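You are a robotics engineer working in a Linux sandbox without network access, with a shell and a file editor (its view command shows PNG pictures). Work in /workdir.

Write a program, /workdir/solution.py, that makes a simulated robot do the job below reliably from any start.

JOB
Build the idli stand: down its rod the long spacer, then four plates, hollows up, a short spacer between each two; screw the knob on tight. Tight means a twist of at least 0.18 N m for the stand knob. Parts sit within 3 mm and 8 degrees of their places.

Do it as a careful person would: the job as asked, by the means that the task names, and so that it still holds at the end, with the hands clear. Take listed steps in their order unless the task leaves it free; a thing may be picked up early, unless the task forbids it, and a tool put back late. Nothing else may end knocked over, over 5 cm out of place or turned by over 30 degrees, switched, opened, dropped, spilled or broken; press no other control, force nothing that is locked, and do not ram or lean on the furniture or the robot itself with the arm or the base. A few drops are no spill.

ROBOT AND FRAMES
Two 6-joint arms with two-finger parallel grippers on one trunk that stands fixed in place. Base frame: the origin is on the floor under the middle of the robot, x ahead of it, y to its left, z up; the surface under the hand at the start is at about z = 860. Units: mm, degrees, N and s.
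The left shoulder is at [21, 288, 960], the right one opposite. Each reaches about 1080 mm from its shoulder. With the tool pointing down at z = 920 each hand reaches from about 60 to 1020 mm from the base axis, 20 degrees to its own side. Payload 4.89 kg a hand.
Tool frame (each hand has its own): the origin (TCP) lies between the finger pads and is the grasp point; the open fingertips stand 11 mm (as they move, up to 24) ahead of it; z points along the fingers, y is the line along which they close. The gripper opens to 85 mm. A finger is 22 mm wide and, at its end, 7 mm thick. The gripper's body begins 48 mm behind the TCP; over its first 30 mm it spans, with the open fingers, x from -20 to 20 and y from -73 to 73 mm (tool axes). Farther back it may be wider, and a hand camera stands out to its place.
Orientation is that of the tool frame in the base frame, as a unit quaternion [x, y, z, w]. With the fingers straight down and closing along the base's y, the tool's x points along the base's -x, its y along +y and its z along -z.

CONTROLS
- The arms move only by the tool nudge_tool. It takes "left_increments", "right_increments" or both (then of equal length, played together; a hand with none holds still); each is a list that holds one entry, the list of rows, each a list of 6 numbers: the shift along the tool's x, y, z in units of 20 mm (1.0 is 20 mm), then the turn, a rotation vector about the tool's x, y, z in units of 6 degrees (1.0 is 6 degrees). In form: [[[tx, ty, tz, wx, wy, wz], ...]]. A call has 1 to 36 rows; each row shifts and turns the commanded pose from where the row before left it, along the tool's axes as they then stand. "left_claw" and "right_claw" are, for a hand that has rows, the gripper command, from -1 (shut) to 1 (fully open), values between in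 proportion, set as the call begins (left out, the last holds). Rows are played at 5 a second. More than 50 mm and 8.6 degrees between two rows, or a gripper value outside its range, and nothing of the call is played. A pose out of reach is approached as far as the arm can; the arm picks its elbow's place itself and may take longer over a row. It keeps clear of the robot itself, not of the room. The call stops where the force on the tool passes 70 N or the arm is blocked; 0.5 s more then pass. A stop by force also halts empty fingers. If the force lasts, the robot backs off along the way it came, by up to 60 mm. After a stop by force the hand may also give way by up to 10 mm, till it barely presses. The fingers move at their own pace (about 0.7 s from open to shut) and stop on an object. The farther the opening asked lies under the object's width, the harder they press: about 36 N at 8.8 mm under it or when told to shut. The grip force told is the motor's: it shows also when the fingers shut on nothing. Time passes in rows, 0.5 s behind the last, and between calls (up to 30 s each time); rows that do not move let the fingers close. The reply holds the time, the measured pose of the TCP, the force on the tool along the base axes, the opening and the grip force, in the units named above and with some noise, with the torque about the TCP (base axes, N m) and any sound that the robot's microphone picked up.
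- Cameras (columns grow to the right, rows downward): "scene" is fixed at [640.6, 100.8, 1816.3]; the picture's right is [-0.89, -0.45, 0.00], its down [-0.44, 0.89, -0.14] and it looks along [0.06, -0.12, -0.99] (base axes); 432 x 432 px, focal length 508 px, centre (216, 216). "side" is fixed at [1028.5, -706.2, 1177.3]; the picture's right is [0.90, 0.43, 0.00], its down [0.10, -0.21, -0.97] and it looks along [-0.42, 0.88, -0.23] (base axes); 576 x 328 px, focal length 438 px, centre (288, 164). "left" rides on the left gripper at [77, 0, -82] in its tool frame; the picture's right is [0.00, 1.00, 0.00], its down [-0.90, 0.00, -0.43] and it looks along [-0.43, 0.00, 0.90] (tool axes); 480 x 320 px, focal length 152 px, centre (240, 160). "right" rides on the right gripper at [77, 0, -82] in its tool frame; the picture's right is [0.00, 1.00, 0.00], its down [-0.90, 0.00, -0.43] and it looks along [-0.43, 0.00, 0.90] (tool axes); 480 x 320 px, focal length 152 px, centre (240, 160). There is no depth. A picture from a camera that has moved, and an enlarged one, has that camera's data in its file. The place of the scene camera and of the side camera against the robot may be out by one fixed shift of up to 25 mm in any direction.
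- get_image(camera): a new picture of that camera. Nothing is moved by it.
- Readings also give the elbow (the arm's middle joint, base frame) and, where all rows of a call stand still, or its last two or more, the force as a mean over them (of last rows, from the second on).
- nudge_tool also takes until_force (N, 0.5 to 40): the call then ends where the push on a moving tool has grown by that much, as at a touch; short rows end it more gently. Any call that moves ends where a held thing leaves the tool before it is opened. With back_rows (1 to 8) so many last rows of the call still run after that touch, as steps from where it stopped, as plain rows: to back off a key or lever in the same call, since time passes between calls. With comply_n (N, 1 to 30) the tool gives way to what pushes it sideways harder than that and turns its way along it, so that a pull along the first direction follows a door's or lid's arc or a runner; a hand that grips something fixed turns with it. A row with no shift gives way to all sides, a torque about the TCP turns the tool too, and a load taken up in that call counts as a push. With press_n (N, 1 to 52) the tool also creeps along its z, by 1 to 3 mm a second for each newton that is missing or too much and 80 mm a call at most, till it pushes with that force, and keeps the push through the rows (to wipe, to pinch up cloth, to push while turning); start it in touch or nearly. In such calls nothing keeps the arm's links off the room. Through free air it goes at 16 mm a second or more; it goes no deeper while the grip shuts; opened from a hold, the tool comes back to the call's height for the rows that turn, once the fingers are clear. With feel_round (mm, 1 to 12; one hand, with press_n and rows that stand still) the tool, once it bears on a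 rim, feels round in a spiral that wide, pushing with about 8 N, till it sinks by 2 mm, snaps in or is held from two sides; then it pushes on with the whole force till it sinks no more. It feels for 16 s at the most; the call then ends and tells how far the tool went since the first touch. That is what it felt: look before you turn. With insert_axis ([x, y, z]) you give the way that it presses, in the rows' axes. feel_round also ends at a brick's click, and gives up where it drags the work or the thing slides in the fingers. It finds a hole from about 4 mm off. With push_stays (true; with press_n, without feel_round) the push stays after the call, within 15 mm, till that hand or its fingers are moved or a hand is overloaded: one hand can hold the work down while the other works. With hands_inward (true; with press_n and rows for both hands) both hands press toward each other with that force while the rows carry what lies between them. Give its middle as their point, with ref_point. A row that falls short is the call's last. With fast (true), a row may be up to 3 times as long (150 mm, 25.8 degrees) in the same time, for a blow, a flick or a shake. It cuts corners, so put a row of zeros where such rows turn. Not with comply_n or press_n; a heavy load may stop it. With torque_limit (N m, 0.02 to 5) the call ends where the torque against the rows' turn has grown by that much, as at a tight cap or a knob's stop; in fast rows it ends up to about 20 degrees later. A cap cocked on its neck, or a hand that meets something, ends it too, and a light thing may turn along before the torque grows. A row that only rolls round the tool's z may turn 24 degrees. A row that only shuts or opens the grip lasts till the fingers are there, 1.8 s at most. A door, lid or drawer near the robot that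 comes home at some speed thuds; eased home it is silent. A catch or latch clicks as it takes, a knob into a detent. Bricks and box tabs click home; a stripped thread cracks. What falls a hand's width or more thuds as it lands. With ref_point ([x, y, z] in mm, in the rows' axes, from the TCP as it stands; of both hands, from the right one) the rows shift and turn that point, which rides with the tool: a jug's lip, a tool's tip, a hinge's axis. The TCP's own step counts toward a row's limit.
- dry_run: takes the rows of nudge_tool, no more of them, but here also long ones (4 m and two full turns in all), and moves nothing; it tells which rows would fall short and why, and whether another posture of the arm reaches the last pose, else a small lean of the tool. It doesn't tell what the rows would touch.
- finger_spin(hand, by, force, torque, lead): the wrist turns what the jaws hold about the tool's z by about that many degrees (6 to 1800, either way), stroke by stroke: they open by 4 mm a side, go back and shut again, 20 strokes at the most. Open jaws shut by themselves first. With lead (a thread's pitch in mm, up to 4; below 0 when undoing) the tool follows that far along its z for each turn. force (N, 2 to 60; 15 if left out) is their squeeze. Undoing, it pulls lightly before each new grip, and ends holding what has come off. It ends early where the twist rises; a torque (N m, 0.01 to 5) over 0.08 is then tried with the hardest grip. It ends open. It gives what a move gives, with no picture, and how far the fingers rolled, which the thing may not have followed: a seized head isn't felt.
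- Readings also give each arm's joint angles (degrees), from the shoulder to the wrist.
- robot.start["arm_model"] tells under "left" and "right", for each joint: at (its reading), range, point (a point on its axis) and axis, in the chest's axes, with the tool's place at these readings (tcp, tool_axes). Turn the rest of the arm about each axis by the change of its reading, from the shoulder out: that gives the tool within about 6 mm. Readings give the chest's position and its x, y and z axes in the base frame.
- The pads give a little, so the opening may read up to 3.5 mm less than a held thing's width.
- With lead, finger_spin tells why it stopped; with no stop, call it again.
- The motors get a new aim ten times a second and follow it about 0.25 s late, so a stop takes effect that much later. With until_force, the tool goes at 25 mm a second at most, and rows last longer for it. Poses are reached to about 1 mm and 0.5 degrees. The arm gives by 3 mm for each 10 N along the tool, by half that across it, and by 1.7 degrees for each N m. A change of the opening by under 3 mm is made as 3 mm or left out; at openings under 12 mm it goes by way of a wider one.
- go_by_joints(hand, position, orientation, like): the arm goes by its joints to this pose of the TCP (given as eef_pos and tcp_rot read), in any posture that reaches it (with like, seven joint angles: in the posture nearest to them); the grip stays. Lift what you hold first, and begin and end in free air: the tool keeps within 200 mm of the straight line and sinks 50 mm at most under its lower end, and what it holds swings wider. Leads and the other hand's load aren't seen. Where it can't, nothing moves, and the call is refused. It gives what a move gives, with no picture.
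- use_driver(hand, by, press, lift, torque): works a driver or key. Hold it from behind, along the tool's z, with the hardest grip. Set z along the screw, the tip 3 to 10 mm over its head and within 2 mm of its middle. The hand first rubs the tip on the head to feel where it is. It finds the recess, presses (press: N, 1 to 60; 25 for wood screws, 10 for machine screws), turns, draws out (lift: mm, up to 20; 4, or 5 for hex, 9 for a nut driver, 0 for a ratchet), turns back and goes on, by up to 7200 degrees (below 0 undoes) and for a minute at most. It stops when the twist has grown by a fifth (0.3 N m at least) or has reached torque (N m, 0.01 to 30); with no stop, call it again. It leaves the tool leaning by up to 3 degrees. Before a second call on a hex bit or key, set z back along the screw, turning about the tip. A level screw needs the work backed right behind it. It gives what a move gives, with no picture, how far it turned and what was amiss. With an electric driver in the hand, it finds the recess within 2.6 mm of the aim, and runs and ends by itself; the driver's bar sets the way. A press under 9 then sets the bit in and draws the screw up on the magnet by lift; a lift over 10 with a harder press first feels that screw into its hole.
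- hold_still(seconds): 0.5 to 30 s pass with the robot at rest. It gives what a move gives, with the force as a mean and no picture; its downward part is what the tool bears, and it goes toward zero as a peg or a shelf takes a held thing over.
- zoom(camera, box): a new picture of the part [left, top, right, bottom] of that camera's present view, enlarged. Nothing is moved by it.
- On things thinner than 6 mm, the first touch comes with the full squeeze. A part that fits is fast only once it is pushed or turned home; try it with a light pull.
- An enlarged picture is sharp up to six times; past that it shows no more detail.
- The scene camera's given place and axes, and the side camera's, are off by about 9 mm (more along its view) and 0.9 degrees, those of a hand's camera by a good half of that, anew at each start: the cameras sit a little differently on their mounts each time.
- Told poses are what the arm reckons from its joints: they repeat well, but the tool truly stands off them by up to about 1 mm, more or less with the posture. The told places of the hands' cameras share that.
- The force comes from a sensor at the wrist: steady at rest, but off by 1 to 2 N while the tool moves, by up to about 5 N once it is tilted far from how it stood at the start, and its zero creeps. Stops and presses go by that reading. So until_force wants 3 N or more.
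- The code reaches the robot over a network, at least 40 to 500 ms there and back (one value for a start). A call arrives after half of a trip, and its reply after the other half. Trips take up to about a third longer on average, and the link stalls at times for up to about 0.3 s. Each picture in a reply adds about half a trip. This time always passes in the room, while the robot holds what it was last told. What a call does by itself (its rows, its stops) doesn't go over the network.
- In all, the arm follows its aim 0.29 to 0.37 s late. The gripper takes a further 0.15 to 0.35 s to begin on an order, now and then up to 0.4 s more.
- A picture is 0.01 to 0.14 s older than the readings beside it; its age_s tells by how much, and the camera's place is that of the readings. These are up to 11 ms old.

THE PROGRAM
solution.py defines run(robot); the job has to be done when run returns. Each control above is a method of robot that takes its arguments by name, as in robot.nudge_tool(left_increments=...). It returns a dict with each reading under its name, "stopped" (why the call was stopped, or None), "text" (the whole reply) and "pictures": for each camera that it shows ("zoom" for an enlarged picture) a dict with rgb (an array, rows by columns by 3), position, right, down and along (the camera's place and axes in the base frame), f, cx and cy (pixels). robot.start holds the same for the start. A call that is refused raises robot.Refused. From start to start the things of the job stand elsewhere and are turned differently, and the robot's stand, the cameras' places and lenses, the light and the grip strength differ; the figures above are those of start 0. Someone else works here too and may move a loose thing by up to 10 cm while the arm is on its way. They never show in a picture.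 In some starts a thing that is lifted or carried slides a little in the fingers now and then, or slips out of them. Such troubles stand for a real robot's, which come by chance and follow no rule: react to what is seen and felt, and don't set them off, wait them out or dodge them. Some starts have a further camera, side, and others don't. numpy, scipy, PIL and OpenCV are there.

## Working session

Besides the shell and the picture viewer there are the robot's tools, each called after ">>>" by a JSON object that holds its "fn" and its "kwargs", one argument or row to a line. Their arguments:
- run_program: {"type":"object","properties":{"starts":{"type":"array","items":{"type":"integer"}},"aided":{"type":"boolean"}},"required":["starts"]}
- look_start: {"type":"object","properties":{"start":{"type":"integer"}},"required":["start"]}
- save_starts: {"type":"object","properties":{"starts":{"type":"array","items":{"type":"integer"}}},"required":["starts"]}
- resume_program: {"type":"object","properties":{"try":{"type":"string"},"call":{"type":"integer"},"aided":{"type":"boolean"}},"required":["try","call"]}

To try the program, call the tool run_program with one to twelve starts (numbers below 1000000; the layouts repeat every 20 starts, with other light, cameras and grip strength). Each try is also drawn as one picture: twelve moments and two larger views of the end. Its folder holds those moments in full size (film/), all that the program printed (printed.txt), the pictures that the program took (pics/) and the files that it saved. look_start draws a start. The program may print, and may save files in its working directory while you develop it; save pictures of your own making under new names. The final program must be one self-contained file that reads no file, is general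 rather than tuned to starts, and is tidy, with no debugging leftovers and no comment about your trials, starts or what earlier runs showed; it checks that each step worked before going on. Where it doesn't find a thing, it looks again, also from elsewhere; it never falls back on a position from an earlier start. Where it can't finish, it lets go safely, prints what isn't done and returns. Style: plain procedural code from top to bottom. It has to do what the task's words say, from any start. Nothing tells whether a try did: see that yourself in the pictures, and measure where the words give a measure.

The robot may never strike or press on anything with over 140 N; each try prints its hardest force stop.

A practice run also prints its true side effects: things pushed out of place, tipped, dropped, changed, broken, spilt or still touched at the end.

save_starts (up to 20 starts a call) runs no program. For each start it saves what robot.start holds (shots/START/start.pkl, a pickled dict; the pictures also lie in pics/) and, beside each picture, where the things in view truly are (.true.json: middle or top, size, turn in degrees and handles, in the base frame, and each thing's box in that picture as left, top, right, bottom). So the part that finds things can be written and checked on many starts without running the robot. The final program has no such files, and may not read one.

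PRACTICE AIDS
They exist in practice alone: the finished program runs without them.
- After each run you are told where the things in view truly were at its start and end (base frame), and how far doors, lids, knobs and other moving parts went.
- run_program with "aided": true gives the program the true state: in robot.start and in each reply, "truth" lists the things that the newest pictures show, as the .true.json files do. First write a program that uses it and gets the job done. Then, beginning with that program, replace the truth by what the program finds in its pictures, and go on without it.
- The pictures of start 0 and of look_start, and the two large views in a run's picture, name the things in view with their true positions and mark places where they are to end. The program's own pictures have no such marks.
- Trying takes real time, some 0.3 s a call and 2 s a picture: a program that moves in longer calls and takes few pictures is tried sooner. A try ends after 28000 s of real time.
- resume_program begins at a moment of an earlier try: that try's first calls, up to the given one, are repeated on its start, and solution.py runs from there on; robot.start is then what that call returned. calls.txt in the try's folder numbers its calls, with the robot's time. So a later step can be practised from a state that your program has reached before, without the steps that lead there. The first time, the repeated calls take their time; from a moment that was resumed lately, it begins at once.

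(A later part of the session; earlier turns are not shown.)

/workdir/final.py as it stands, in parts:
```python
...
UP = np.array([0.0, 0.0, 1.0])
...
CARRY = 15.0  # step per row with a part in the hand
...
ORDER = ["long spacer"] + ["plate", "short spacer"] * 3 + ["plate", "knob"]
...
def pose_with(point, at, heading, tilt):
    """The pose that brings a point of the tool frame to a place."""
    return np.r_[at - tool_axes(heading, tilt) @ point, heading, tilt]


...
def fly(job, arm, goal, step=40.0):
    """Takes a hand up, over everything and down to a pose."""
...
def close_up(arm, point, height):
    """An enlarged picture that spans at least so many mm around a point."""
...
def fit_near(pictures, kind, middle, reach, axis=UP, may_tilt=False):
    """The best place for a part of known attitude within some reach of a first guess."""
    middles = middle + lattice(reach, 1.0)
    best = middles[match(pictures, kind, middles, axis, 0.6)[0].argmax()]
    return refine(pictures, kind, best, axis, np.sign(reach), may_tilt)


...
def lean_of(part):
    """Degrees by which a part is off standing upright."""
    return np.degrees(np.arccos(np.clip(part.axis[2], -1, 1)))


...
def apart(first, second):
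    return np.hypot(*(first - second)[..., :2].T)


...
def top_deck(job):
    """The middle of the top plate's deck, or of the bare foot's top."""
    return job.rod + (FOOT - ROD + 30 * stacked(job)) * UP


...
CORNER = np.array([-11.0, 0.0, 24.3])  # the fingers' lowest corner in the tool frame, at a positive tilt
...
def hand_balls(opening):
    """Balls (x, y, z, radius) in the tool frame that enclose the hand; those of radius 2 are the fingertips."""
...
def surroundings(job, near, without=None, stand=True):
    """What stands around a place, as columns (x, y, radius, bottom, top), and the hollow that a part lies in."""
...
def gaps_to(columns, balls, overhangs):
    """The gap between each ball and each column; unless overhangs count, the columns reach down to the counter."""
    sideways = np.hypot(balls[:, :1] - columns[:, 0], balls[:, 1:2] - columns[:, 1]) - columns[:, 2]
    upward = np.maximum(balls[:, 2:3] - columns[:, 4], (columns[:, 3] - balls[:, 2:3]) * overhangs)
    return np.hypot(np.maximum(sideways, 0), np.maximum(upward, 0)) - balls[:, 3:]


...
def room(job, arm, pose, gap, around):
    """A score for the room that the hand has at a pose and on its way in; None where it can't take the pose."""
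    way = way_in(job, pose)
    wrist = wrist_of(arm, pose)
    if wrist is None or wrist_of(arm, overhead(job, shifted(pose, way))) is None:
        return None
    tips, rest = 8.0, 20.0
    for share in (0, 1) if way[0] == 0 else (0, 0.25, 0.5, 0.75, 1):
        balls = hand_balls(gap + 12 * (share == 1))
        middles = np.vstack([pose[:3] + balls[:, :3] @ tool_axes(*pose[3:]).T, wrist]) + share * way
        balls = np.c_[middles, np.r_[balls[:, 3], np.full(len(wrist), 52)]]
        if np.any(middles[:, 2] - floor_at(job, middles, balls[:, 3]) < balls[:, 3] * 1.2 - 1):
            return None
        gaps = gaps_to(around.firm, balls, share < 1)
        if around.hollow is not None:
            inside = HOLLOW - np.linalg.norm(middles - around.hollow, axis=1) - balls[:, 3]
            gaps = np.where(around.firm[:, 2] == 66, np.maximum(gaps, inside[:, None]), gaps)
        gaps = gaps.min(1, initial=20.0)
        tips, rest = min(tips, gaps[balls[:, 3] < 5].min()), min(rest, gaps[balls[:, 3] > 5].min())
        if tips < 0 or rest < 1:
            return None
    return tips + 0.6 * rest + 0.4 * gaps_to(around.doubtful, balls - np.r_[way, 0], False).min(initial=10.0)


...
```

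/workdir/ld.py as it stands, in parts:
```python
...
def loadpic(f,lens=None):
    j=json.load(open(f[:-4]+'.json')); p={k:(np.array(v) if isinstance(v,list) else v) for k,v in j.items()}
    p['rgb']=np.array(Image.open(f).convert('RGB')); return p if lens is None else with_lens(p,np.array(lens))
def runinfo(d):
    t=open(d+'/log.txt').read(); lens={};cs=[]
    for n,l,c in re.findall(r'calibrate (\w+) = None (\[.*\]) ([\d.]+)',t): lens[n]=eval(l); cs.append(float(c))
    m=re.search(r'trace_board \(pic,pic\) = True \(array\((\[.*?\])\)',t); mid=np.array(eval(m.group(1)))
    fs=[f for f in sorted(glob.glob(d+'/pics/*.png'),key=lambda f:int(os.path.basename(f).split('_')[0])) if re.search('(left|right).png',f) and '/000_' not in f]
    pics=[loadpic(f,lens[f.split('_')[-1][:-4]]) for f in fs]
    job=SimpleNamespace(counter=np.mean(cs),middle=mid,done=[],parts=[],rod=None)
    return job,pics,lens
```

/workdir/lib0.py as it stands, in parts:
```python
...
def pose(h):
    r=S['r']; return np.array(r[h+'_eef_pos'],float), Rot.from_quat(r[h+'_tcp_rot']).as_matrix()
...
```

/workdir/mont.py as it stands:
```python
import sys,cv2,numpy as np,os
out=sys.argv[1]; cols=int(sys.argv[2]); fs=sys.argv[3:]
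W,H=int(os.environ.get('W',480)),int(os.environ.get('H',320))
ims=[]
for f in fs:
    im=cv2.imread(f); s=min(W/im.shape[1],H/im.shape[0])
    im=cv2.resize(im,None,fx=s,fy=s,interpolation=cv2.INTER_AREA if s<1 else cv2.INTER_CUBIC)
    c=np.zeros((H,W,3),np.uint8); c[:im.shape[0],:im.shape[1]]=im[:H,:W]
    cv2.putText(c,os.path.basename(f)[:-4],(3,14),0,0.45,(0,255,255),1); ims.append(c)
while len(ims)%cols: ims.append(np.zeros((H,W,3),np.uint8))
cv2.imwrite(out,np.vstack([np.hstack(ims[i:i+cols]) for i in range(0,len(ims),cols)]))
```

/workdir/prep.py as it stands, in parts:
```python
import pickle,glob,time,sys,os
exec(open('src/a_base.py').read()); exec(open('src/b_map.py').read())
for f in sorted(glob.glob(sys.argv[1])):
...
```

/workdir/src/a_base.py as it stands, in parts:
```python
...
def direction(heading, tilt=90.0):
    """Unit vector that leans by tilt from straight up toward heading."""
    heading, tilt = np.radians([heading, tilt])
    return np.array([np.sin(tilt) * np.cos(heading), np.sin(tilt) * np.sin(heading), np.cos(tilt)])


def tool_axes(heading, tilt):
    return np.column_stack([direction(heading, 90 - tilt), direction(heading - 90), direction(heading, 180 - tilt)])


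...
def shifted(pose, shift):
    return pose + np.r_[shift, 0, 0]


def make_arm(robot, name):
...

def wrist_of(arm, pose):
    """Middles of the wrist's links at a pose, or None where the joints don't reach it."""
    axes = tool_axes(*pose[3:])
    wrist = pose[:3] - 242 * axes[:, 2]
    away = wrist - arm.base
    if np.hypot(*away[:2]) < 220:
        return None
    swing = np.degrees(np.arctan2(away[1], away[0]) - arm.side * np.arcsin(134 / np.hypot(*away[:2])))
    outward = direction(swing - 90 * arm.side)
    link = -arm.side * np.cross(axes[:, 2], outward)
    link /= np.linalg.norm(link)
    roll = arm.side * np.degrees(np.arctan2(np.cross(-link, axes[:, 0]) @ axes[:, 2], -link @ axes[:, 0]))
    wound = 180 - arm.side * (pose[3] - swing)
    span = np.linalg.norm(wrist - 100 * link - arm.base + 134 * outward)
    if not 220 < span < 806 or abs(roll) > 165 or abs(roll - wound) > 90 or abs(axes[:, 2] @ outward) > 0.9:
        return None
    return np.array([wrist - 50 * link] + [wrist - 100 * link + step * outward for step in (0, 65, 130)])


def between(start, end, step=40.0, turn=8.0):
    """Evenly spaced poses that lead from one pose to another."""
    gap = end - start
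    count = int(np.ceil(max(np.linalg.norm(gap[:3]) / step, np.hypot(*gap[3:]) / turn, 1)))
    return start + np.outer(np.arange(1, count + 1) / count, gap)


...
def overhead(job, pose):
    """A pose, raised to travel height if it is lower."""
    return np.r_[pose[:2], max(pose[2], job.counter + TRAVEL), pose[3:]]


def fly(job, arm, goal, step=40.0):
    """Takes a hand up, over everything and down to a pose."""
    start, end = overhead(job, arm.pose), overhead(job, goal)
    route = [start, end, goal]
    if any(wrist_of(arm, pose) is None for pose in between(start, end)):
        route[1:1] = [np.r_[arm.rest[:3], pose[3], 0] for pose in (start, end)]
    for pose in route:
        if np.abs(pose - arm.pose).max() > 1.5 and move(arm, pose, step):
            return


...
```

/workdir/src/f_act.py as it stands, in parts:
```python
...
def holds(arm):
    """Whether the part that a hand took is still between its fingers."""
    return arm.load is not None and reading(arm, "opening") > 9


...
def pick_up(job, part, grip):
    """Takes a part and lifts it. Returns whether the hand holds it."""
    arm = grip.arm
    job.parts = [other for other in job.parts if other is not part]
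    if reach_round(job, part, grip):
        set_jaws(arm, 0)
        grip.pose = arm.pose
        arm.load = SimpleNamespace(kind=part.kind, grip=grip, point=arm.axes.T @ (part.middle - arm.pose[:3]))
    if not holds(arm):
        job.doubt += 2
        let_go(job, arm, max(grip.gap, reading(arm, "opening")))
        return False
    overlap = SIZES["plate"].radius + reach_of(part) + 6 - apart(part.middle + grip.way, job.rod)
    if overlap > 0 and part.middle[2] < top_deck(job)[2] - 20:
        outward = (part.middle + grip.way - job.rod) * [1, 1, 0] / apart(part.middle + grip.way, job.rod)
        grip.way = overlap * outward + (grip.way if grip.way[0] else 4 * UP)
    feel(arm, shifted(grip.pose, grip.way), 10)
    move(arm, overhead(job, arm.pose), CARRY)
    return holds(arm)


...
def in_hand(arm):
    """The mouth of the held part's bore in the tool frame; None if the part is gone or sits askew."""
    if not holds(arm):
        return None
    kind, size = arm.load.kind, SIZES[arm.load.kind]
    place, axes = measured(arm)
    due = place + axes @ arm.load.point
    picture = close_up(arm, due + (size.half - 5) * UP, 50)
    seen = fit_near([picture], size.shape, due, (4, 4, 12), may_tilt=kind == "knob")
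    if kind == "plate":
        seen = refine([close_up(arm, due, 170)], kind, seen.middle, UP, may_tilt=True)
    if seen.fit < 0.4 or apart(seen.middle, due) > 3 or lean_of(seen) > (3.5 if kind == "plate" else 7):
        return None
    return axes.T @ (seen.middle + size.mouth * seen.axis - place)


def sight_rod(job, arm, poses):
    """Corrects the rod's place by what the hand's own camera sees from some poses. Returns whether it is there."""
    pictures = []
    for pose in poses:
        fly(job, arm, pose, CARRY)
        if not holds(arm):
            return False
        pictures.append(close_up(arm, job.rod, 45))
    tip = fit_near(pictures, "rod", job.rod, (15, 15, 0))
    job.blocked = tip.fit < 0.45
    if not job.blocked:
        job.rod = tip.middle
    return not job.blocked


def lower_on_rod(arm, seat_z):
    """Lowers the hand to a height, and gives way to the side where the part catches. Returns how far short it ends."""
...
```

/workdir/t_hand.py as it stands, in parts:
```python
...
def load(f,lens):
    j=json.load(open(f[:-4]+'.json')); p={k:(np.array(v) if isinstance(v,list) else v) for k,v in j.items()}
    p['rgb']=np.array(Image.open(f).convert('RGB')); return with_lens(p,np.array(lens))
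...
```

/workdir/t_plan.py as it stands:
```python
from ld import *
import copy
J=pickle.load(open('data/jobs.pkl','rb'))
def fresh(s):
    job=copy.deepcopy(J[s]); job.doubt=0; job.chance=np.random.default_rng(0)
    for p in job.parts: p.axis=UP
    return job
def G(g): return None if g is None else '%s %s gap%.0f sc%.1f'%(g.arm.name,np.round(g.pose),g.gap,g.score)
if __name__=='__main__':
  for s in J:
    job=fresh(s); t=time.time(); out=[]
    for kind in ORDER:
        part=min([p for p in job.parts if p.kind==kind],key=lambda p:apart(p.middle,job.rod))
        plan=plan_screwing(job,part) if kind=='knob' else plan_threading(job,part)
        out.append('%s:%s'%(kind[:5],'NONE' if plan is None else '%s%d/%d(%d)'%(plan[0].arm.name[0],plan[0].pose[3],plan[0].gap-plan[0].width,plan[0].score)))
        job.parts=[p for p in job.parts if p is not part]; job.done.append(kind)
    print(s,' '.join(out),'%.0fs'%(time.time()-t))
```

```bash
cd /workdir && python3 - <<'EOF'
import re,glob
s=open('src/a_base.py').read()
a=s.index("def wrist_of("); b=s.index("def between(")
s=s[:a]+'''def arm_balls(arm, pose):
    """Balls (x, y, z, radius) that enclose the wrist and the forearm at a pose; None where the joints don't reach it."""
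    axes = tool_axes(*pose[3:])
    wrist = pose[:3] - 242 * axes[:, 2]
    away = wrist - arm.base
    if np.hypot(*away[:2]) < 220:
        return None
    swing = np.degrees(np.arctan2(away[1], away[0]) - arm.side * np.arcsin(134 / np.hypot(*away[:2])))
    outward = direction(swing - 90 * arm.side)
    link = -arm.side * np.cross(axes[:, 2], outward)
    link /= np.linalg.norm(link)
    roll = arm.side * np.degrees(np.arctan2(np.cross(-link, axes[:, 0]) @ axes[:, 2], -link @ axes[:, 0]))
    wound = 180 - arm.side * (pose[3] - swing)
    end = wrist - 100 * link + 134 * outward
    span = np.linalg.norm(end - arm.base)
    if not 220 < span < 806 or abs(roll) > 165 or abs(roll - wound) > 90 or abs(axes[:, 2] @ outward) > 0.9:
        return None
    back = (arm.base - end) / span
    cosine = (span ** 2 + 392 ** 2 - 425 ** 2) / (2 * span * 392)
    to_elbow = cosine * back + np.sqrt(1 - cosine ** 2) * arm.side * np.cross(back, outward)
    middles = [wrist - 50 * link, end - 134 * outward, end - 67 * outward]
    return np.c_[middles + [end + step * to_elbow for step in (0, 70, 140, 210, 280)], [52, 55, 62, 75, 65, 60, 60, 60]]


def reaches(arm, pose):
    return arm_balls(arm, pose) is not None


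'''+s[b:]
open('src/a_base.py','w').write(s)
for f in glob.glob('src/*.py'):
    s=open(f).read()
    s=s.replace('''    wrist = wrist_of(arm, pose)
    if wrist is None or wrist_of(arm, overhead(job, shifted(pose, way))) is None:''','''    wrist = arm_balls(arm, pose)
    if wrist is None or not reaches(arm, overhead(job, shifted(pose, way))):''')
    s=s.replace('''        middles = np.vstack([pose[:3] + balls[:, :3] @ tool_axes(*pose[3:]).T, wrist]) + share * way
        balls = np.c_[middles, np.r_[balls[:, 3], np.full(len(wrist), 52)]]
''','''        middles = np.vstack([pose[:3] + balls[:, :3] @ tool_axes(*pose[3:]).T, wrist[:, :3]]) + share * way
        balls = np.c_[middles, np.r_[balls[:, 3], wrist[:, 3]]]
''')
    s=re.sub(r"wrist_of\((arm, (?:pose|np\.r_\[[^\]]*\]))\) is not None",r"reaches(\1)",s)
    s=s.replace("any(wrist_of(arm, pose) is None for pose in between(start, end))","not all(reaches(arm, pose) for pose in between(start, end))")
    open(f,'w').write(s)
EOF
grep -n "wrist_of\|reaches(" src/*.py | cut -c1-170
cat > t_dbg.py <<'EOF'
from t_plan import *
st=pickle.load(open('shots/3/start.pkl','rb'))
for n in ('left','right'):
    arm=make_arm(SimpleNamespace(start=st),n); B=arm_balls(arm,arm.pose); d=(B[4]-B[3])[:3]/70
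    print(n,B[3,:3]+392*d,st[n+'_elbow'])
EOF
python3 t_dbg.py; OMP_NUM_THREADS=1 python3 t_plan.py
L() { grep -v "so far" runs/023_start$1/log.txt | awk -v a=$2 -v b=$3 '$1>=a && $1<=b' | cut -c1-170; echo; }; L 102 384 409; L 103 560 563; L 108 441 444;  L 103 200 201; L 108 229 230
```

```text
src/a_base.py:106:def reaches(arm, pose):
src/a_base.py:168:    if not all(reaches(arm, pose) for pose in between(start, end)):
src/a_base.py:244:    travel(job, arm, next(pose for pose in poses if reaches(arm, pose)))
src/a_base.py:258:            if reaches(arm, pose) and not hidden:
src/e_plan.py:69:    if wrist is None or not reaches(arm, overhead(job, shifted(pose, way))):
src/e_plan.py:104:    return all(reaches(arm, pose) for pose in between(overhead(job, start), overhead(job, end)))
src/e_plan.py:129:                if reaches(arm, np.r_[place, heading, 0])]
src/e_plan.py:210:            if reaches(arm, np.r_[part.middle, heading, tilt]):
left [  31.66  422.9  1384.24] [31.0, 415.9, 1384.3]
right [  34.28 -422.38 1384.41] [34.1, -415.1, 1383.9]
41 long :r60/13(36) plate:l-60/13(36) short:r40/13(35) plate:r60/13(36) short:r40/13(36) plate:NONE short:r30/13(29) plate:r90/13(14) knob:NONE 1s
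43 long :r50/13(35) plate:r60/13(36) short:r70/13(34) plate:r60/13(36) short:r40/13(32) plate:l-90/13(31) short:l-60/13(36) plate:l-20/13(35) knob:NONE 1s
51 long :r40/13(34) plate:l-60/13(36) short:r70/13(34) plate:l-60/13(36) short:r40/13(32) plate:r90/13(7) short:l-60/13(36) plate:l-20/13(28) knob:NONE 1s
40 long :r50/13(36) plate:r60/13(36) short:r70/13(33) plate:r60/13(36) short:r70/13(36) plate:r90/13(15) short:l-60/13(36) plate:l-30/13(20) knob:NONE 1s
44 long :r60/13(36) plate:r60/13(36) short:r80/13(36) plate:r60/13(36) short:r40/13(36) plate:l-90/13(36) short:r30/13(35) plate:r100/13(35) knob:l-60/13(36) 2s
58 long :r50/13(25) plate:l-60/13(36) short:r60/13(32) plate:l-70/13(35) short:r50/13(29) plate:r340/13(26) short:l-60/13(36) plate:l-20/13(35) knob:NONE 1s
52 long :r60/13(36) plate:r60/13(36) short:r80/13(36) plate:r60/13(36) short:r80/13(36) plate:r90/13(34) short:r60/13(36) plate:l-90/13(33) knob:r60/13(36) 2s
54 long :r50/13(30) plate:l-60/13(36) short:r60/13(32) plate:l-60/13(36) short:r40/13(31) plate:l-90/13(31) short:l-60/13(36) plate:l-20/13(27) knob:l-60/13(36) 2s
 384   740   - feel [ 644.7    2.4 1043.2  360.     0. ] = 11.28 at[ 644.4    2.4 1054.5] F[0.2 0.2 0.7] Tz0.01 op28.4 G32.8 
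 386   742   - feel [ 644.7    3.  1043.2  360.     0. ] = 11.18 at[ 644.7    3.7 1054.4] F[-0.3 -0.1  0.9] Tz0.01 op28.4 G32.9 
 388   744   - feel [ 644.4    3.4 1043.2  360.     0. ] = 11.38 at[ 644.7    3.5 1054.6] F[-0.3 -0.1  0.7] Tz0.02 op28.4 G33.1 
 390   746   - feel [ 644.     3.9 1043.2  360.     0. ] = 11.28 at[ 643.9    3.5 1054.5] F[-0.3 -0.4  0.8] Tz0.01 op28.4 G33.1 
 391   748   - lower_on_rod 1050.22 = 4.28 at[ 643.9    3.4 1055.9] F[ 0.4 -0.1 -0.4] Tz0.00 op28.4 G33.2 
 392   753   - twist 315.00 = None at[ 645.1    3.6 1055.4] F[ 4.9 -0.2 12. ] Tz0.04 op28.4 G32.1 
 398   770   - regrip [ 645.8    1.8 1052.1  360.     0. ] = 0.02 at[ 645.5    2.  1052.7] F[ 0.2 -0.2 -0.2] Tz0.01 op0.0 G26.6 
 400   775   - feel [ 645.7    1.9 1087.4  360.     0. ] = 0.15 at[ 645.3    1.9 1088. ] F[ 0.3 -0.4 -0.5] Tz0.02 op42.5 G0.1 
 401   776 < screw_on = True  
 401   776 > is_seated  knob
 408   792   - fit_near knob = knob@[ 648.9   -0.7 1009.1] lean0.0 fit0.22 (err[38.9 14.3  5.1] T169)  
 408   792 < is_seated = False  
 408   792 > set_down  right
 408   792 < set_down = None  
 408   792 > track_down  knob [ 658.7 -206.   881.4]
 408   792   > inspect  [ 658.7 -206.   881.4] knob

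 562  1115   - fit_near rod = rod@[ 699.8  100.1 1021.1] lean0.0 fit0.85 (err[-0.2  0.1 -0.1] T0)  
 562  1115   > in_hand left
 563  1115     - fit_near knob = knob@[ 701.3   99.6 1094.9] lean10.4 fit0.84 (err[ 1.3 -1.4  0.9] T0)  
 563  1115   < in_hand = None  
 563  1115 < screw_on = False  
 563  1115 > set_down  left

 442   998   - fit_near rod = rod@[ 650.1   50.4 1020.9] lean0.0 fit0.62 (err[ 0.1 -0.6 -0.3] T0)  
 442   998   > in_hand right
 443   998     - fit_near knob = knob@[ 652.7   51.6 1099.4] lean25.1 fit0.89 (err[ 2.7 -0.4  3.4] T1)  
 443   998   < in_hand = None  
 443   998 < screw_on = False  
 443   998 > set_down  right

 200   410     - feel [695.2 283.2 941.1 -60.   45. ] = 0.20 at[695.6 283.  942. ] F[ 2.  -0.4 -0.2] Tz-0.13 op42.9 G0.2 
 201   410     - fit_near hub = hub@[705.4 270.8 880.1] lean0.0 fit0.20 (err[12.4 24.8  0.1] T0)  
 201   410   < reach_round = False  

 229   521     - feel [ 611.8 -108.8  929.3   70.    45. ] = 0.21 at[ 612.2 -108.6  930.3] F[-1.4 -4.2 -0.3] Tz0.00 op41.2 G0.0 
 230   521     - fit_near short spacer = short spacer@[616.3 -99.9 874.9] lean0.0 fit0.02 (err[-47.7  30.1  -0.1] T0)  
 230   521   < reach_round = False  
```

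```bash
cd /workdir && L() { grep -v "so far" runs/023_start$1/log.txt | awk -v a=$2 -v b=$3 '$1>=a && $1<=b' | cut -c1-170; echo; }; L 102 352 376; grep -h -A1 "> screw_on" runs/01[56]*/log.txt runs/023*/log.txt | grep "fit_near rod" | sed 's/.*fit\([0-9.]* \)/\1/' | tr '\n' ';'; echo;  grep -h -A1 "> thread" runs/01[56]*/log.txt runs/023*/log.txt | grep "fit_near rod" | sed 's/.*fit\([0-9.]* \)(err\[/\1/; s/\].*//' | awk '{e=sqrt($2*$2+$3*$3); print $1,e}' | sort -k2 -n -r | head -5; ls runs/023_start102/pics | wc -l; grep -c zoom runs/023_start102/calls.txt; awk '$1<=372' runs/023_start102/calls.txt | grep -c "zoom\|get_image"; ls runs/023_start102/pics | grep png | sed -n '130,160p' | tr '\n' ' '
```

```text
 355   689   - fit_near hub = hub@[649.9   1.9 999.2] lean0.0 fit0.90 (err[-0.1  1.9  0.2] T0)  
 355   689 < is_seated = True  
 355   689 - next_part knob = knob@[ 658.7 -205.3  881.4] lean0.0 fit1.42 (err[-0.3  2.7 -0.6] T0)  
 355   689 - plan_screwing knob@[ 658.7 -205.3  881.4] lean0.0 fit1.42 (err[-0.3  2.7 -0.6] T0) = (<right [ 658.7 -205.3  902.1   60.     0. ] way[ 0.  0. 35.] w29 g42 sc
 355   689 > pick_up  knob@[ 658.7 -205.3  881.4] lean0.0 fit1.42 (err[-0.3  2.7 -0.6] T0) <right [ 658.7 -205.3  902.1   60.     0. ] way[ 0.  0. 35.] w29 g42 sc37>
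 355   689   > reach_round  knob@[ 658.7 -205.3  881.4] lean0.0 fit1.42 (err[-0.3  2.7 -0.6] T0) <right [ 658.7 -205.3  902.1   60.     0. ] way[ 0.  0. 35.] w29 g42 sc37
 358   700     - feel [ 658.7 -205.3  937.1   60.     0. ] = 0.11 at[ 659.1 -205.6  937.1] F[ 0.3 -0.6  0.2] Tz0.01 op54.0 G0.1 
 359   700     - fit_near knob = knob@[ 658.7 -206.   881.4] lean0.0 fit1.20 (err[-0.3  2.  -0.6] T0)  
 362   706     - feel [ 658.7 -206.   902.1   60.     0. ] = 0.18 at[ 659.5 -206.2  901.8] F[ 0.3 -0.4 -0.1] Tz0.01 op41.9 G0.1 
 362   706   < reach_round = True  
 364   711   - feel [ 658.9 -206.   937.    60.     0. ] = 0.06 at[ 658.8 -206.3  937.1] F[ 0.3 -0.3 -0.8] Tz0.00 op28.8 G33.8 
 365   714 < pick_up = True  
 365   714 > screw_on  right
 369   723   - fit_near rod = rod@[ 645.8    1.8 1020.4] lean0.0 fit0.48 (err[-4.2  1.8 -0.8] T0)  
 369   723   > in_hand right
 370   723     - fit_near knob = knob@[ 650.3    2.6 1094.7] lean3.2 fit0.93 (err[ 0.3  1.6 -0.3] T0)  
 370   723   < in_hand = [-0.4 -0.1 34.3]  
 372   727   - feel [ 645.9    1.8 1043.2  360.     0. ] = 11.68 at[ 646.5    1.7 1054.9] F[ 0.4 -0.2  0.5] Tz0.02 op28.8 G32.7 
 374   729   - feel [ 646.5    2.  1043.2  360.     0. ] = 11.28 at[ 647.2    2.1 1054.5] F[-0.2 -0.4  1.1] Tz0.01 op28.8 G32.9 
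 376   731   - feel [ 646.3    2.2 1043.2  360.     0. ] = 11.48 at[ 646.5    2.1 1054.7] F[-0.5 -0.2  0.5] Tz0.02 op28.8 G32.7 

0.68 (err[-0.1 -0.2 -0.3] T0)  ;0.66 (err[-0.6  0.2 -0. ] T0)  ;0.76 (err[-0.1 -0.7 -0.4] T0)  ;0.53 (err[ 0.1 -0.8  0.3] T0)  ;0.59 (err[-0.6  0.7  0.3] T0)  ;0.77 (err[ 0.  -0.4  0.3] T0)  ;0.58 (err[-0.2 -0.2 -0.4] T0)  ;0.66 (err[ 0.2 -0.   0.2] T0)  ;0.73 (err[-0.3 -0.5 -0.4] T0)  ;0.84 (err[-0.1 -0.6 -0.2] T0)  ;0.68 (err[-0.1 -0.9 -0.1] T0)  ;0.48 (err[-4.2  1.8 -0.8] T0)  ;0.79 (err[-0.2 -0.2  0.1] T0)  ;0.86 (err[-0.1 -0.2 -0.4] T0)  ;0.80 (err[-0.5 -0.7 -0.1] T0)  ;0.62 (err[ 0.1 -0.6 -0.3] T0)  ;0.73 (err[ 0.3 -0.4 -0.3] T0)  ;0.83 (err[-0.2  0.  -0.3] T0)  ;0.58 (err[0.5 0.6 0.4] T0)  ;
0.72 2.64197
1.01 2.20907
0.81 2.16333
1.02 2.14709
1.17 2.12132
366
149
116
474_left.png 476_left.png 478_left.png 480_left.png 483_right.png 485_right.png 487_right.png 489_right.png 491_right.png 493_right.png 496_right.png 499_zoom.png 501_zoom.png 503_zoom.png 505_zoom.png 507_zoom.png 509_zoom.png 511_zoom.png 513_zoom.png 515_zoom.png 518_zoom.png 520_zoom.png 522_zoom.png 525_zoom.png 527_zoom.png 529_zoom.png 532_zoom.png 534_zoom.png 536_zoom.png 538_zoom.png 542_zoom.png 
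```

```bash
cd /workdir && ls runs/023_start102/pics | grep png | sort -n | grep -v "^000" | sed -n '110,119p' | tr '\n' ' '; grep calibrate runs/023_start102/log.txt; grep -h calibrate runs/016*/log.txt runs/023*/log.txt | sed 's/.*None//' | tr '\n' ';' | cut -c1-1800; F=$(ls runs/023_start102/pics | grep png | sort -n | grep -v "^000" | sed -n '114,116p' | sed 's#^#runs/023_start102/pics/#'); W=420 H=280 python3 mont.py v/m.png 3 $F
```

```text
398_zoom.png 400_zoom.png 402_zoom.png 406_zoom.png 415_zoom.png 417_zoom.png 418_zoom.png 453_zoom.png 455_zoom.png 457_zoom.png   21    30   - calibrate left = None [4.83, 1.97, -0.34, 0.29, -0.18, -0.17] 859.52 
  36    48   - calibrate right = None [-2.05, 3.99, -9.53, 0.12, -0.05, 0.41] 859.28 
 [-4.49, 3.1, -2.35, -0.34, 0.09, 0.44] 860.54 ; [-3.2, -1.51, -0.16, 0.16, 0.03, -0.46] 860.44 ; [5.07, -0.18, 9.99, -0.13, 0.29, 0.05] 859.80 ; [-3.88, -3.86, 8.47, 0.71, -0.28, -0.01] 859.79 ; [2.36, 3.59, 2.86, 0.09, -0.14, -0.21] 860.35 ; [-0.22, -2.51, 7.26, 0.22, 0.05, 0.08] 860.46 ; [3.2, 0.99, 3.8, 0.25, -0.43, 0.41] 859.72 ; [0.34, 2.92, -9.06, 0.02, 0.07, -0.05] 859.87 ; [-6.3, 2.34, -9.87, 0.44, -0.1, 0.47] 860.06 ; [-1.91, -3.48, -1.51, 0.13, -0.25, -0.25] 859.91 ; [-1.08, 3.96, -9.53, 0.26, -0.05, -0.18] 860.25 ; [2.01, 0.2, -6.21, -0.11, -0.23, -0.1] 859.97 ; [4.83, 1.97, -0.34, 0.29, -0.18, -0.17] 859.52 ; [-2.05, 3.99, -9.53, 0.12, -0.05, 0.41] 859.28 ; [5.26, -5.3, 3.4, -0.42, -0.01, -0.2] 860.38 ; [-1.12, 1.79, -12.77, -0.22, -0.04, -0.04] 859.87 ; [-0.96, -0.85, -2.54, -0.47, -0.11, -0.12] 860.56 ; [-4.97, 2.62, 11.77, 0.26, 0.08, 0.26] 860.04 ; [3.45, -2.29, -5.45, -0.08, 0.04, 0.32] 860.12 ; [1.99, 3.64, 5.33, 0.81, -0.46, 0.22] 859.56 ; [-0.53, 2.52, 3.72, -0.31, -0.09, -0.33] 859.96 ; [-1.02, -1.67, 1.18, 0.05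, 0.25, -0.34] 860.20 ; [-1.32, -3.63, -1.52, 0.39, 0.2, 0.3] 859.58 ; [-1.04, -4.09, 3.15, 0.19, -0.6, -0.35] 860.16 ; [0.72, 0.54, 3.1, -0.69, 0.23, -0.14] 860.45 ; [5.07, 1.2, -0.46, -0.1, -0.27, -0.32] 859.29 ; [-1.48, 2.2, -0.54, 0.48, 0.11, -0.34] 860.98 ; [3.94, 2.94, 3.82, -0.2, -0.21, 0.23] 860.12 ;
```

View /workdir/v/m.png

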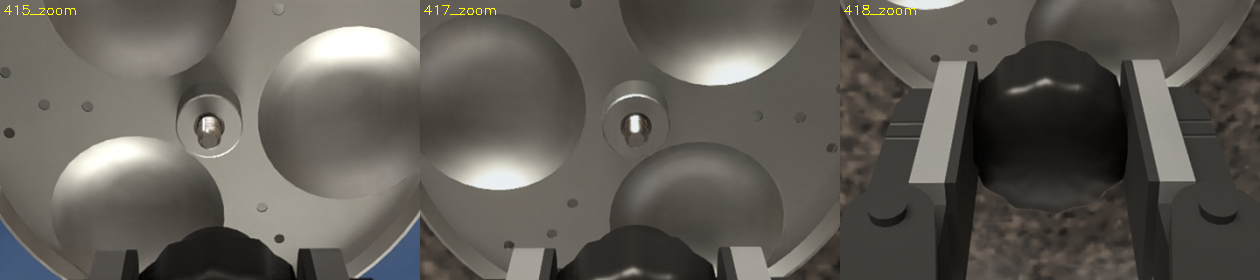

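```bash
cd /workdir && python3 - <<'EOF'
s=open('src/f_act.py').read()
s=s.replace('''    pictures = []
    for pose in poses:
        fly(job, arm, pose, CARRY)''','''    shape, mark = ("hub", top_deck(job)) if arm.load.kind == "knob" else ("rod", job.rod)
    pictures = []
    for pose in poses:
        fly(job, arm, pose, CARRY)''')
s=s.replace('''        pictures.append(close_up(arm, job.rod, 45))
    tip = fit_near(pictures, "rod", job.rod, (15, 15, 0))
    job.blocked = tip.fit < 0.45
    if not job.blocked:
        job.rod = tip.middle
''','''        pictures.append(close_up(arm, job.rod, 45))
    seen = fit_near(pictures, shape, mark, (15, 15, 0))
    job.blocked = seen.fit < 0.5
    if not job.blocked:
        job.rod = job.rod + seen.middle - mark
''')
s=s.replace('''(4, 4, 12), may_tilt=kind == "knob")''','''(4, 4, 12))''')
s=s.replace('''lean_of(seen) > (3.5 if kind == "plate" else 7):''','''lean_of(seen) > 3.5:''')
s=s.replace('''    if not holds(arm):
        return False
    lower_on_rod(arm, on_tip - 1.5)
''','''    if not holds(arm) or lower_on_rod(arm, on_tip - 1.5) > 3.5:
        return False
''')
open('src/f_act.py','w').write(s)
EOF
cat > t_dbg.py <<'EOF'
from t_plan import *
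import itertools
# knob sightings and in-hand fits of earlier runs
for d in sorted(glob.glob('runs/016*')+glob.glob('runs/023*')):
    t=open(d+'/log.txt').read(); lens={n:eval(l) for n,l in re.findall(r'calibrate (\w+) = None (\[.*\])',t)}
    calls=[l.split() for l in open(d+'/calls.txt') if l[0].isdigit() or l.strip()[0].isdigit()]
    pc=[int(c[0]) for c in calls if c[3] in('zoom','get_image')]
    fs=[f for f in sorted(glob.glob(d+'/pics/*.png'),key=lambda f:int(os.path.basename(f).split('_')[0])) if '/000_' not in f]
    for m in re.finditer(r'> screw_on  (\w+)\n *(\d+) .*?rod@\[(.*?)\].*?err\[(.*?)\].*\n.*\n *(\d+).*?knob@\[(.*?)\].*?err\[(.*?)\]',re.sub(r'.*so far.*\n','',t)):
        i=pc.index(int(m[2])); V=lambda s:np.array(s.split(),float)
        P=[loadpic(f,lens[m[1]]) for f in fs[i-1:i+2]]; rod=V(m[3])-V(m[4]); kn=V(m[6])-V(m[7])
        h=fit_near(P[:2],'hub',rod-21.2*UP+[3.3,-2.2,0],(15,15,0)); k=fit_near(P[2:],'knob',kn+[.4,.4,3],(4,4,12))
        print(d[5:],'hub %.2f'%h.fit,(h.middle-rod)[:2],'knob %.2f'%k.fit,k.middle-kn)
job=fresh(41); job.done=ORDER[:5]
for k in ORDER[:5]:
    part=min([p for p in job.parts if p.kind==k],key=lambda p:apart(p.middle,job.rod)); job.parts=[p for p in job.parts if p is not part]
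p=min([p for p in job.parts if p.kind=='plate'],key=lambda p:apart(p.middle,job.rod)); print(p.middle)
ar=surroundings(job,p.middle,p)
for arm in job.arms:
  for h in arm.side*np.arange(0,400,10):
    pose=pose_with(CORNER,p.middle+UP,h,45); w=arm_balls(arm,pose)
    if w is None: continue
    b=hand_balls(31); B=np.vstack([np.c_[pose[:3]+b[:,:3]@tool_axes(h,45).T,b[:,3]],w])
    g=gaps_to(ar.firm,B,True); i,j=np.unravel_index(g.argmin(),g.shape)
    print(arm.name,h,room(job,arm,pose,31,ar),g.min().round(1),i-len(b),B[i].round(),ar.firm[j].round())
EOF
python3 t_dbg.py
```

```text
016_start40 hub 0.87 [-0.1  0.2] knob 0.82 [ 0.25  0.1  -0.3 ]
016_start41 hub 0.69 [0.   0.25] knob 0.88 [-0.3  -0.75 -1.25]
016_start43 hub 0.89 [-0.4 -0.8] knob 0.79 [-1.05 -1.    0.4 ]
016_start51 hub 0.80 [-0.15 -0.75] knob 0.75 [ 0.25 -0.85 -0.6 ]
016_start60 hub 0.69 [0.45 0.25] knob 0.78 [ 0.65  0.85 -0.9 ]
016_start78 hub 0.95 [-0.45 -1.5 ] knob 0.92 [-1.25 -0.55 -0.95]
023_start102 hub 0.66 [-1.55  0.8 ] knob 0.82 [-1.05  2.7  -1.15]
023_start102 hub 0.69 [-1.4  1.1] knob 0.75 [-0.9   3.55 -0.75]
023_start103 hub 0.85 [-0.55  0.5 ] knob 0.85 [-1.2   1.15 -1.3 ]
023_start103 hub 0.91 [-1.    0.65] knob 0.89 [-1.75  1.4  -2.  ]
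023_start105 hub 0.80 [-0.15 -0.5 ] knob 0.88 [-0.95 -1.15  0.25]
023_start106 hub 0.80 [-0.3  -0.05] knob 0.78 [ 0.45 -0.9  -0.1 ]
023_start107 hub 0.87 [-0.  -0.5] knob 0.81 [ 0.25 -0.6  -0.6 ]
023_start108 hub 0.67 [-0.7  0.5] knob 0.84 [ 1.1  0.7 -1.3]
023_start108 hub 0.63 [-0.6  0.5] knob 0.88 [ 0.5   1.1  -1.75]
023_start109 hub 1.03 [-0.55  0.65] knob 0.76 [-0.5   0.6  -0.35]
023_start110 hub 0.87 [0.15 0.5 ] knob 0.86 [ 0.55 -0.6  -0.15]
[900.7 224.6 880.7]
left -30 3.6101200991834084 26.9 -22 [863. 217. 912.  10.] [836. 211.   4.   4. 884.]
left -40 -4.9121366737835 26.9 -22 [862. 224. 912.  10.] [835. 225.   4.   4. 884.]
left -50 -10.0 26.9 -31 [901. 263. 912.  10.] [901. 291.   4.   4. 884.]
left -60 -10.0 26.9 -22 [864. 237. 912.  10.] [838. 245.   4.   4. 884.]
left -70 -10.0 26.9 -22 [867. 243. 912.  10.] [844. 258.   4.   4. 884.]
left -80 -10.0 26.9 -31 [921. 258. 912.  10.] [934. 282.   4.   4. 884.]
left -90 -3.973033023075004 26.9 -31 [926. 254. 912.  10.] [945. 274.   4.   4. 884.]
left -100 None 26.9 -22 [881. 258. 912.  10.] [868. 282.   4.   4. 884.]
left -280 None 19.3 1 [ 774.   74. 1088.   55.] [ 750.   50.    3.    0. 1021.]
left -290 14.268405488525897 3.8 1 [ 743.   83. 1071.   55.] [ 750.   50.    3.    0. 1021.]
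left -300 13.695665289715054 2.8 0 [ 764.   81. 1066.   52.] [ 750.   50.    3.    0. 1021.]
left -310 16.575740075391856 7.6 0 [ 740.   98. 1058.   52.] [ 750.   50.    3.    0. 1021.]
left -320 24.0 26.6 0 [ 721.  119. 1052.   52.] [ 750.   50.    3.    0. 1021.]
left -330 24.0 26.9 -31 [863. 232. 912.  10.] [836. 238.   4.   4. 884.]
left -340 24.0 26.9 -22 [882. 191. 912.  10.] [868. 167.   4.   4. 884.]
right 50 None -26.0 1 [ 718.   54. 1010.   55.] [ 750.   50.    3.    0. 1021.]
```

```bash
cd /workdir && ls && ls src && wc -l src/* && cat build.sh && cat lg.sh && cat dev.py
```

```text
build.sh
calt.py
data
dev.py
e1.py
e10.py
e11.py
e12.py
e2.py
e3.py
e4.py
e5.py
e6.py
e7.py
e8.py
e9.py
final.py
kin.py
ld.py
lg.sh
lib0.py
meas.py
mkjobs.py
mont.py
ortho.py
pics
plan0.py
prep.py
runs
shots
solution.py
src
src_v1
src_v2
start0
summ.py
t.py
t_board.py
t_clut.py
t_dbg.py
t_hand.py
t_plan.py
t_shift.py
v
a_base.py
b_map.py
c_fit.py
d_find.py
e_plan.py
f_act.py
head.txt
  276 src/a_base.py
  161 src/b_map.py
  135 src/c_fit.py
  165 src/d_find.py
  226 src/e_plan.py
  274 src/f_act.py
    6 src/head.txt
 1243 total
cat src/head.txt src/[a-z]_*.py > final.py; cat final.py dev.py > solution.py; python3 -m pyflakes final.py 2>/dev/null; python3 -c "exec(open('solution.py').read())"; wc -l final.py
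# summary of troubles in logs: sh lg.sh 023
for d in runs/$1_*; do echo "== $d $(grep -h 'tighten' $d/log.txt | sed 's/.*= \([0-9.]*\).*\(G.*\)/\1 \2/') steps $(grep -c 'twist 4 ' $d/log.txt)"; grep -E "STOP|\|  |< reach_round = False|> shift_part|> take_stock|< in_hand = None|< is_seated = False|< thread = False|> inspect_dish" $d/log.txt | grep -v "so far" | sed 's/; the commanded.*//; s/  */ /g' | cut -c1-110 | tail -n +2; done


# ======================= development logging (not part of the final program)
import time as _time, pickle as _pickle
np.set_printoptions(precision=1,suppress=True,linewidth=220)
_G=SimpleNamespace(truth=[],clock=0,depth=0,calls=0,log=None,job=None)
_NAME={'knob':'stand knob','long spacer':'long spacer','short spacer':'short spacer','plate':'idli plate','hub':'idli plate','rod':'idli stand foot'}
def _say(*a):
    print('%4d %5.0f'%(_G.calls,_G.clock),'  '*_G.depth+' '.join(str(x) for x in a),file=_G.log,flush=True)
def _fmt(x):
    if isinstance(x,SimpleNamespace):
        if hasattr(x,'side'): return x.name
        if hasattr(x,'fit'):
            s='%s@%s lean%.1f fit%.2f'%(x.kind,x.middle,lean_of(x),x.fit)
            T=[t for t in _G.truth if t['name']==_NAME[x.kind]]
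            if T:
                off=np.array([0,0,77.2 if x.kind=='rod' else 0])
                t=min(T,key=lambda t:np.linalg.norm(t['centre']+off-x.middle)); s+=' (err%s T%s)'%(x.middle-t['centre']-off,t['tilt'])
            return s
        if hasattr(x,'gap'): return '<%s %s way%s w%.0f g%.0f sc%.0f>'%(x.arm.name,x.pose,x.way,x.width,x.gap,x.score)
        return ''
    if isinstance(x,(tuple,list)): return '('+','.join(_fmt(v) for v in x)+')' if len(x)<8 else '[..]'
    if isinstance(x,dict): return 'pic'
    if isinstance(x,np.ndarray) and x.size>12: return '[..]'
    if isinstance(x,(float,np.floating)): return '%.2f'%x
    return str(x)[:60] if isinstance(x,str) else str(x)
def _wrap(name,enter=False,extra=None):
    f=globals()[name]
    def g(*a,**k):
        if enter: _say('>',name,*[_fmt(v) for v in a]); _G.depth+=1
        t=_time.process_time()
        try: r=f(*a,**k)
        finally:
            if enter: _G.depth-=1
        dt=_time.process_time()-t
        _say('<' if enter else '-',name,*([] if enter else [_fmt(v) for v in a[1:2]]),'=',_fmt(r),extra(*a) if extra else '','%.0fs'%dt if dt>2 else '')
        return r
    globals()[name]=g
def _state(arm,*a): return 'at%s F%s Tz%.2f op%s G%s'%(measured(arm)[0],reading(arm,'force'),reading(arm,'wrist_torque')[2],reading(arm,'opening'),reading(arm,'finger_force'))
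for _n in ('take_stock','pick_up','reach_round','set_down','shift_part','thread','screw_on','track_down','inspect','inspect_dish','is_seated','in_hand'): _wrap(_n,True)
for _n in ('fit_near','next_part','fit_loose','plan_threading','plan_screwing','plan_shift','enlist'): _wrap(_n)
for _n in ('feel','twist','regrip','lower_on_rod','tighten'): _wrap(_n,extra=_state)
_wrap('calibrate',extra=lambda job,arm,p:'%s %.2f'%(np.round(arm.lens,2).tolist(),arm.counter))
_wrap('trace_board',extra=lambda job,p:(job.board.middle,job.board.half) if hasattr(job,'board') else '')
_wrap('trace_front',extra=lambda job,p:job.front)
_wrap('map_clutter',extra=lambda job,p:len(job.clutter))
class _Robot:
    def __init__(s,r): s.r=r; s.start=r.start; s.Refused=r.Refused
    def __getattr__(s,n):
        def f(**k):
            r=getattr(s.r,n)(**k); _G.calls+=1; _G.clock=r.get('clock',_G.clock)
            if r.get('pictures'): _G.truth=r.get('truth',[])
            st=r.get('stopped')
            if st and 'as much as was asked' not in st and 'torque grew' not in st: _say('!! STOP',st[:150])
            for l in r['text'].split('\n'):
                if 'so far' not in l and not l.startswith(('clock','left_','right_','chest','stopped','right joints','left joints')) and n=='nudge_tool' and l.strip(): _say('| ',l[:200])
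            return r
        return f
_run=run
def run(robot):
    _G.log=open('log.txt','w'); _run(_Robot(robot)); print('cpu %.0f'%_time.process_time())
```

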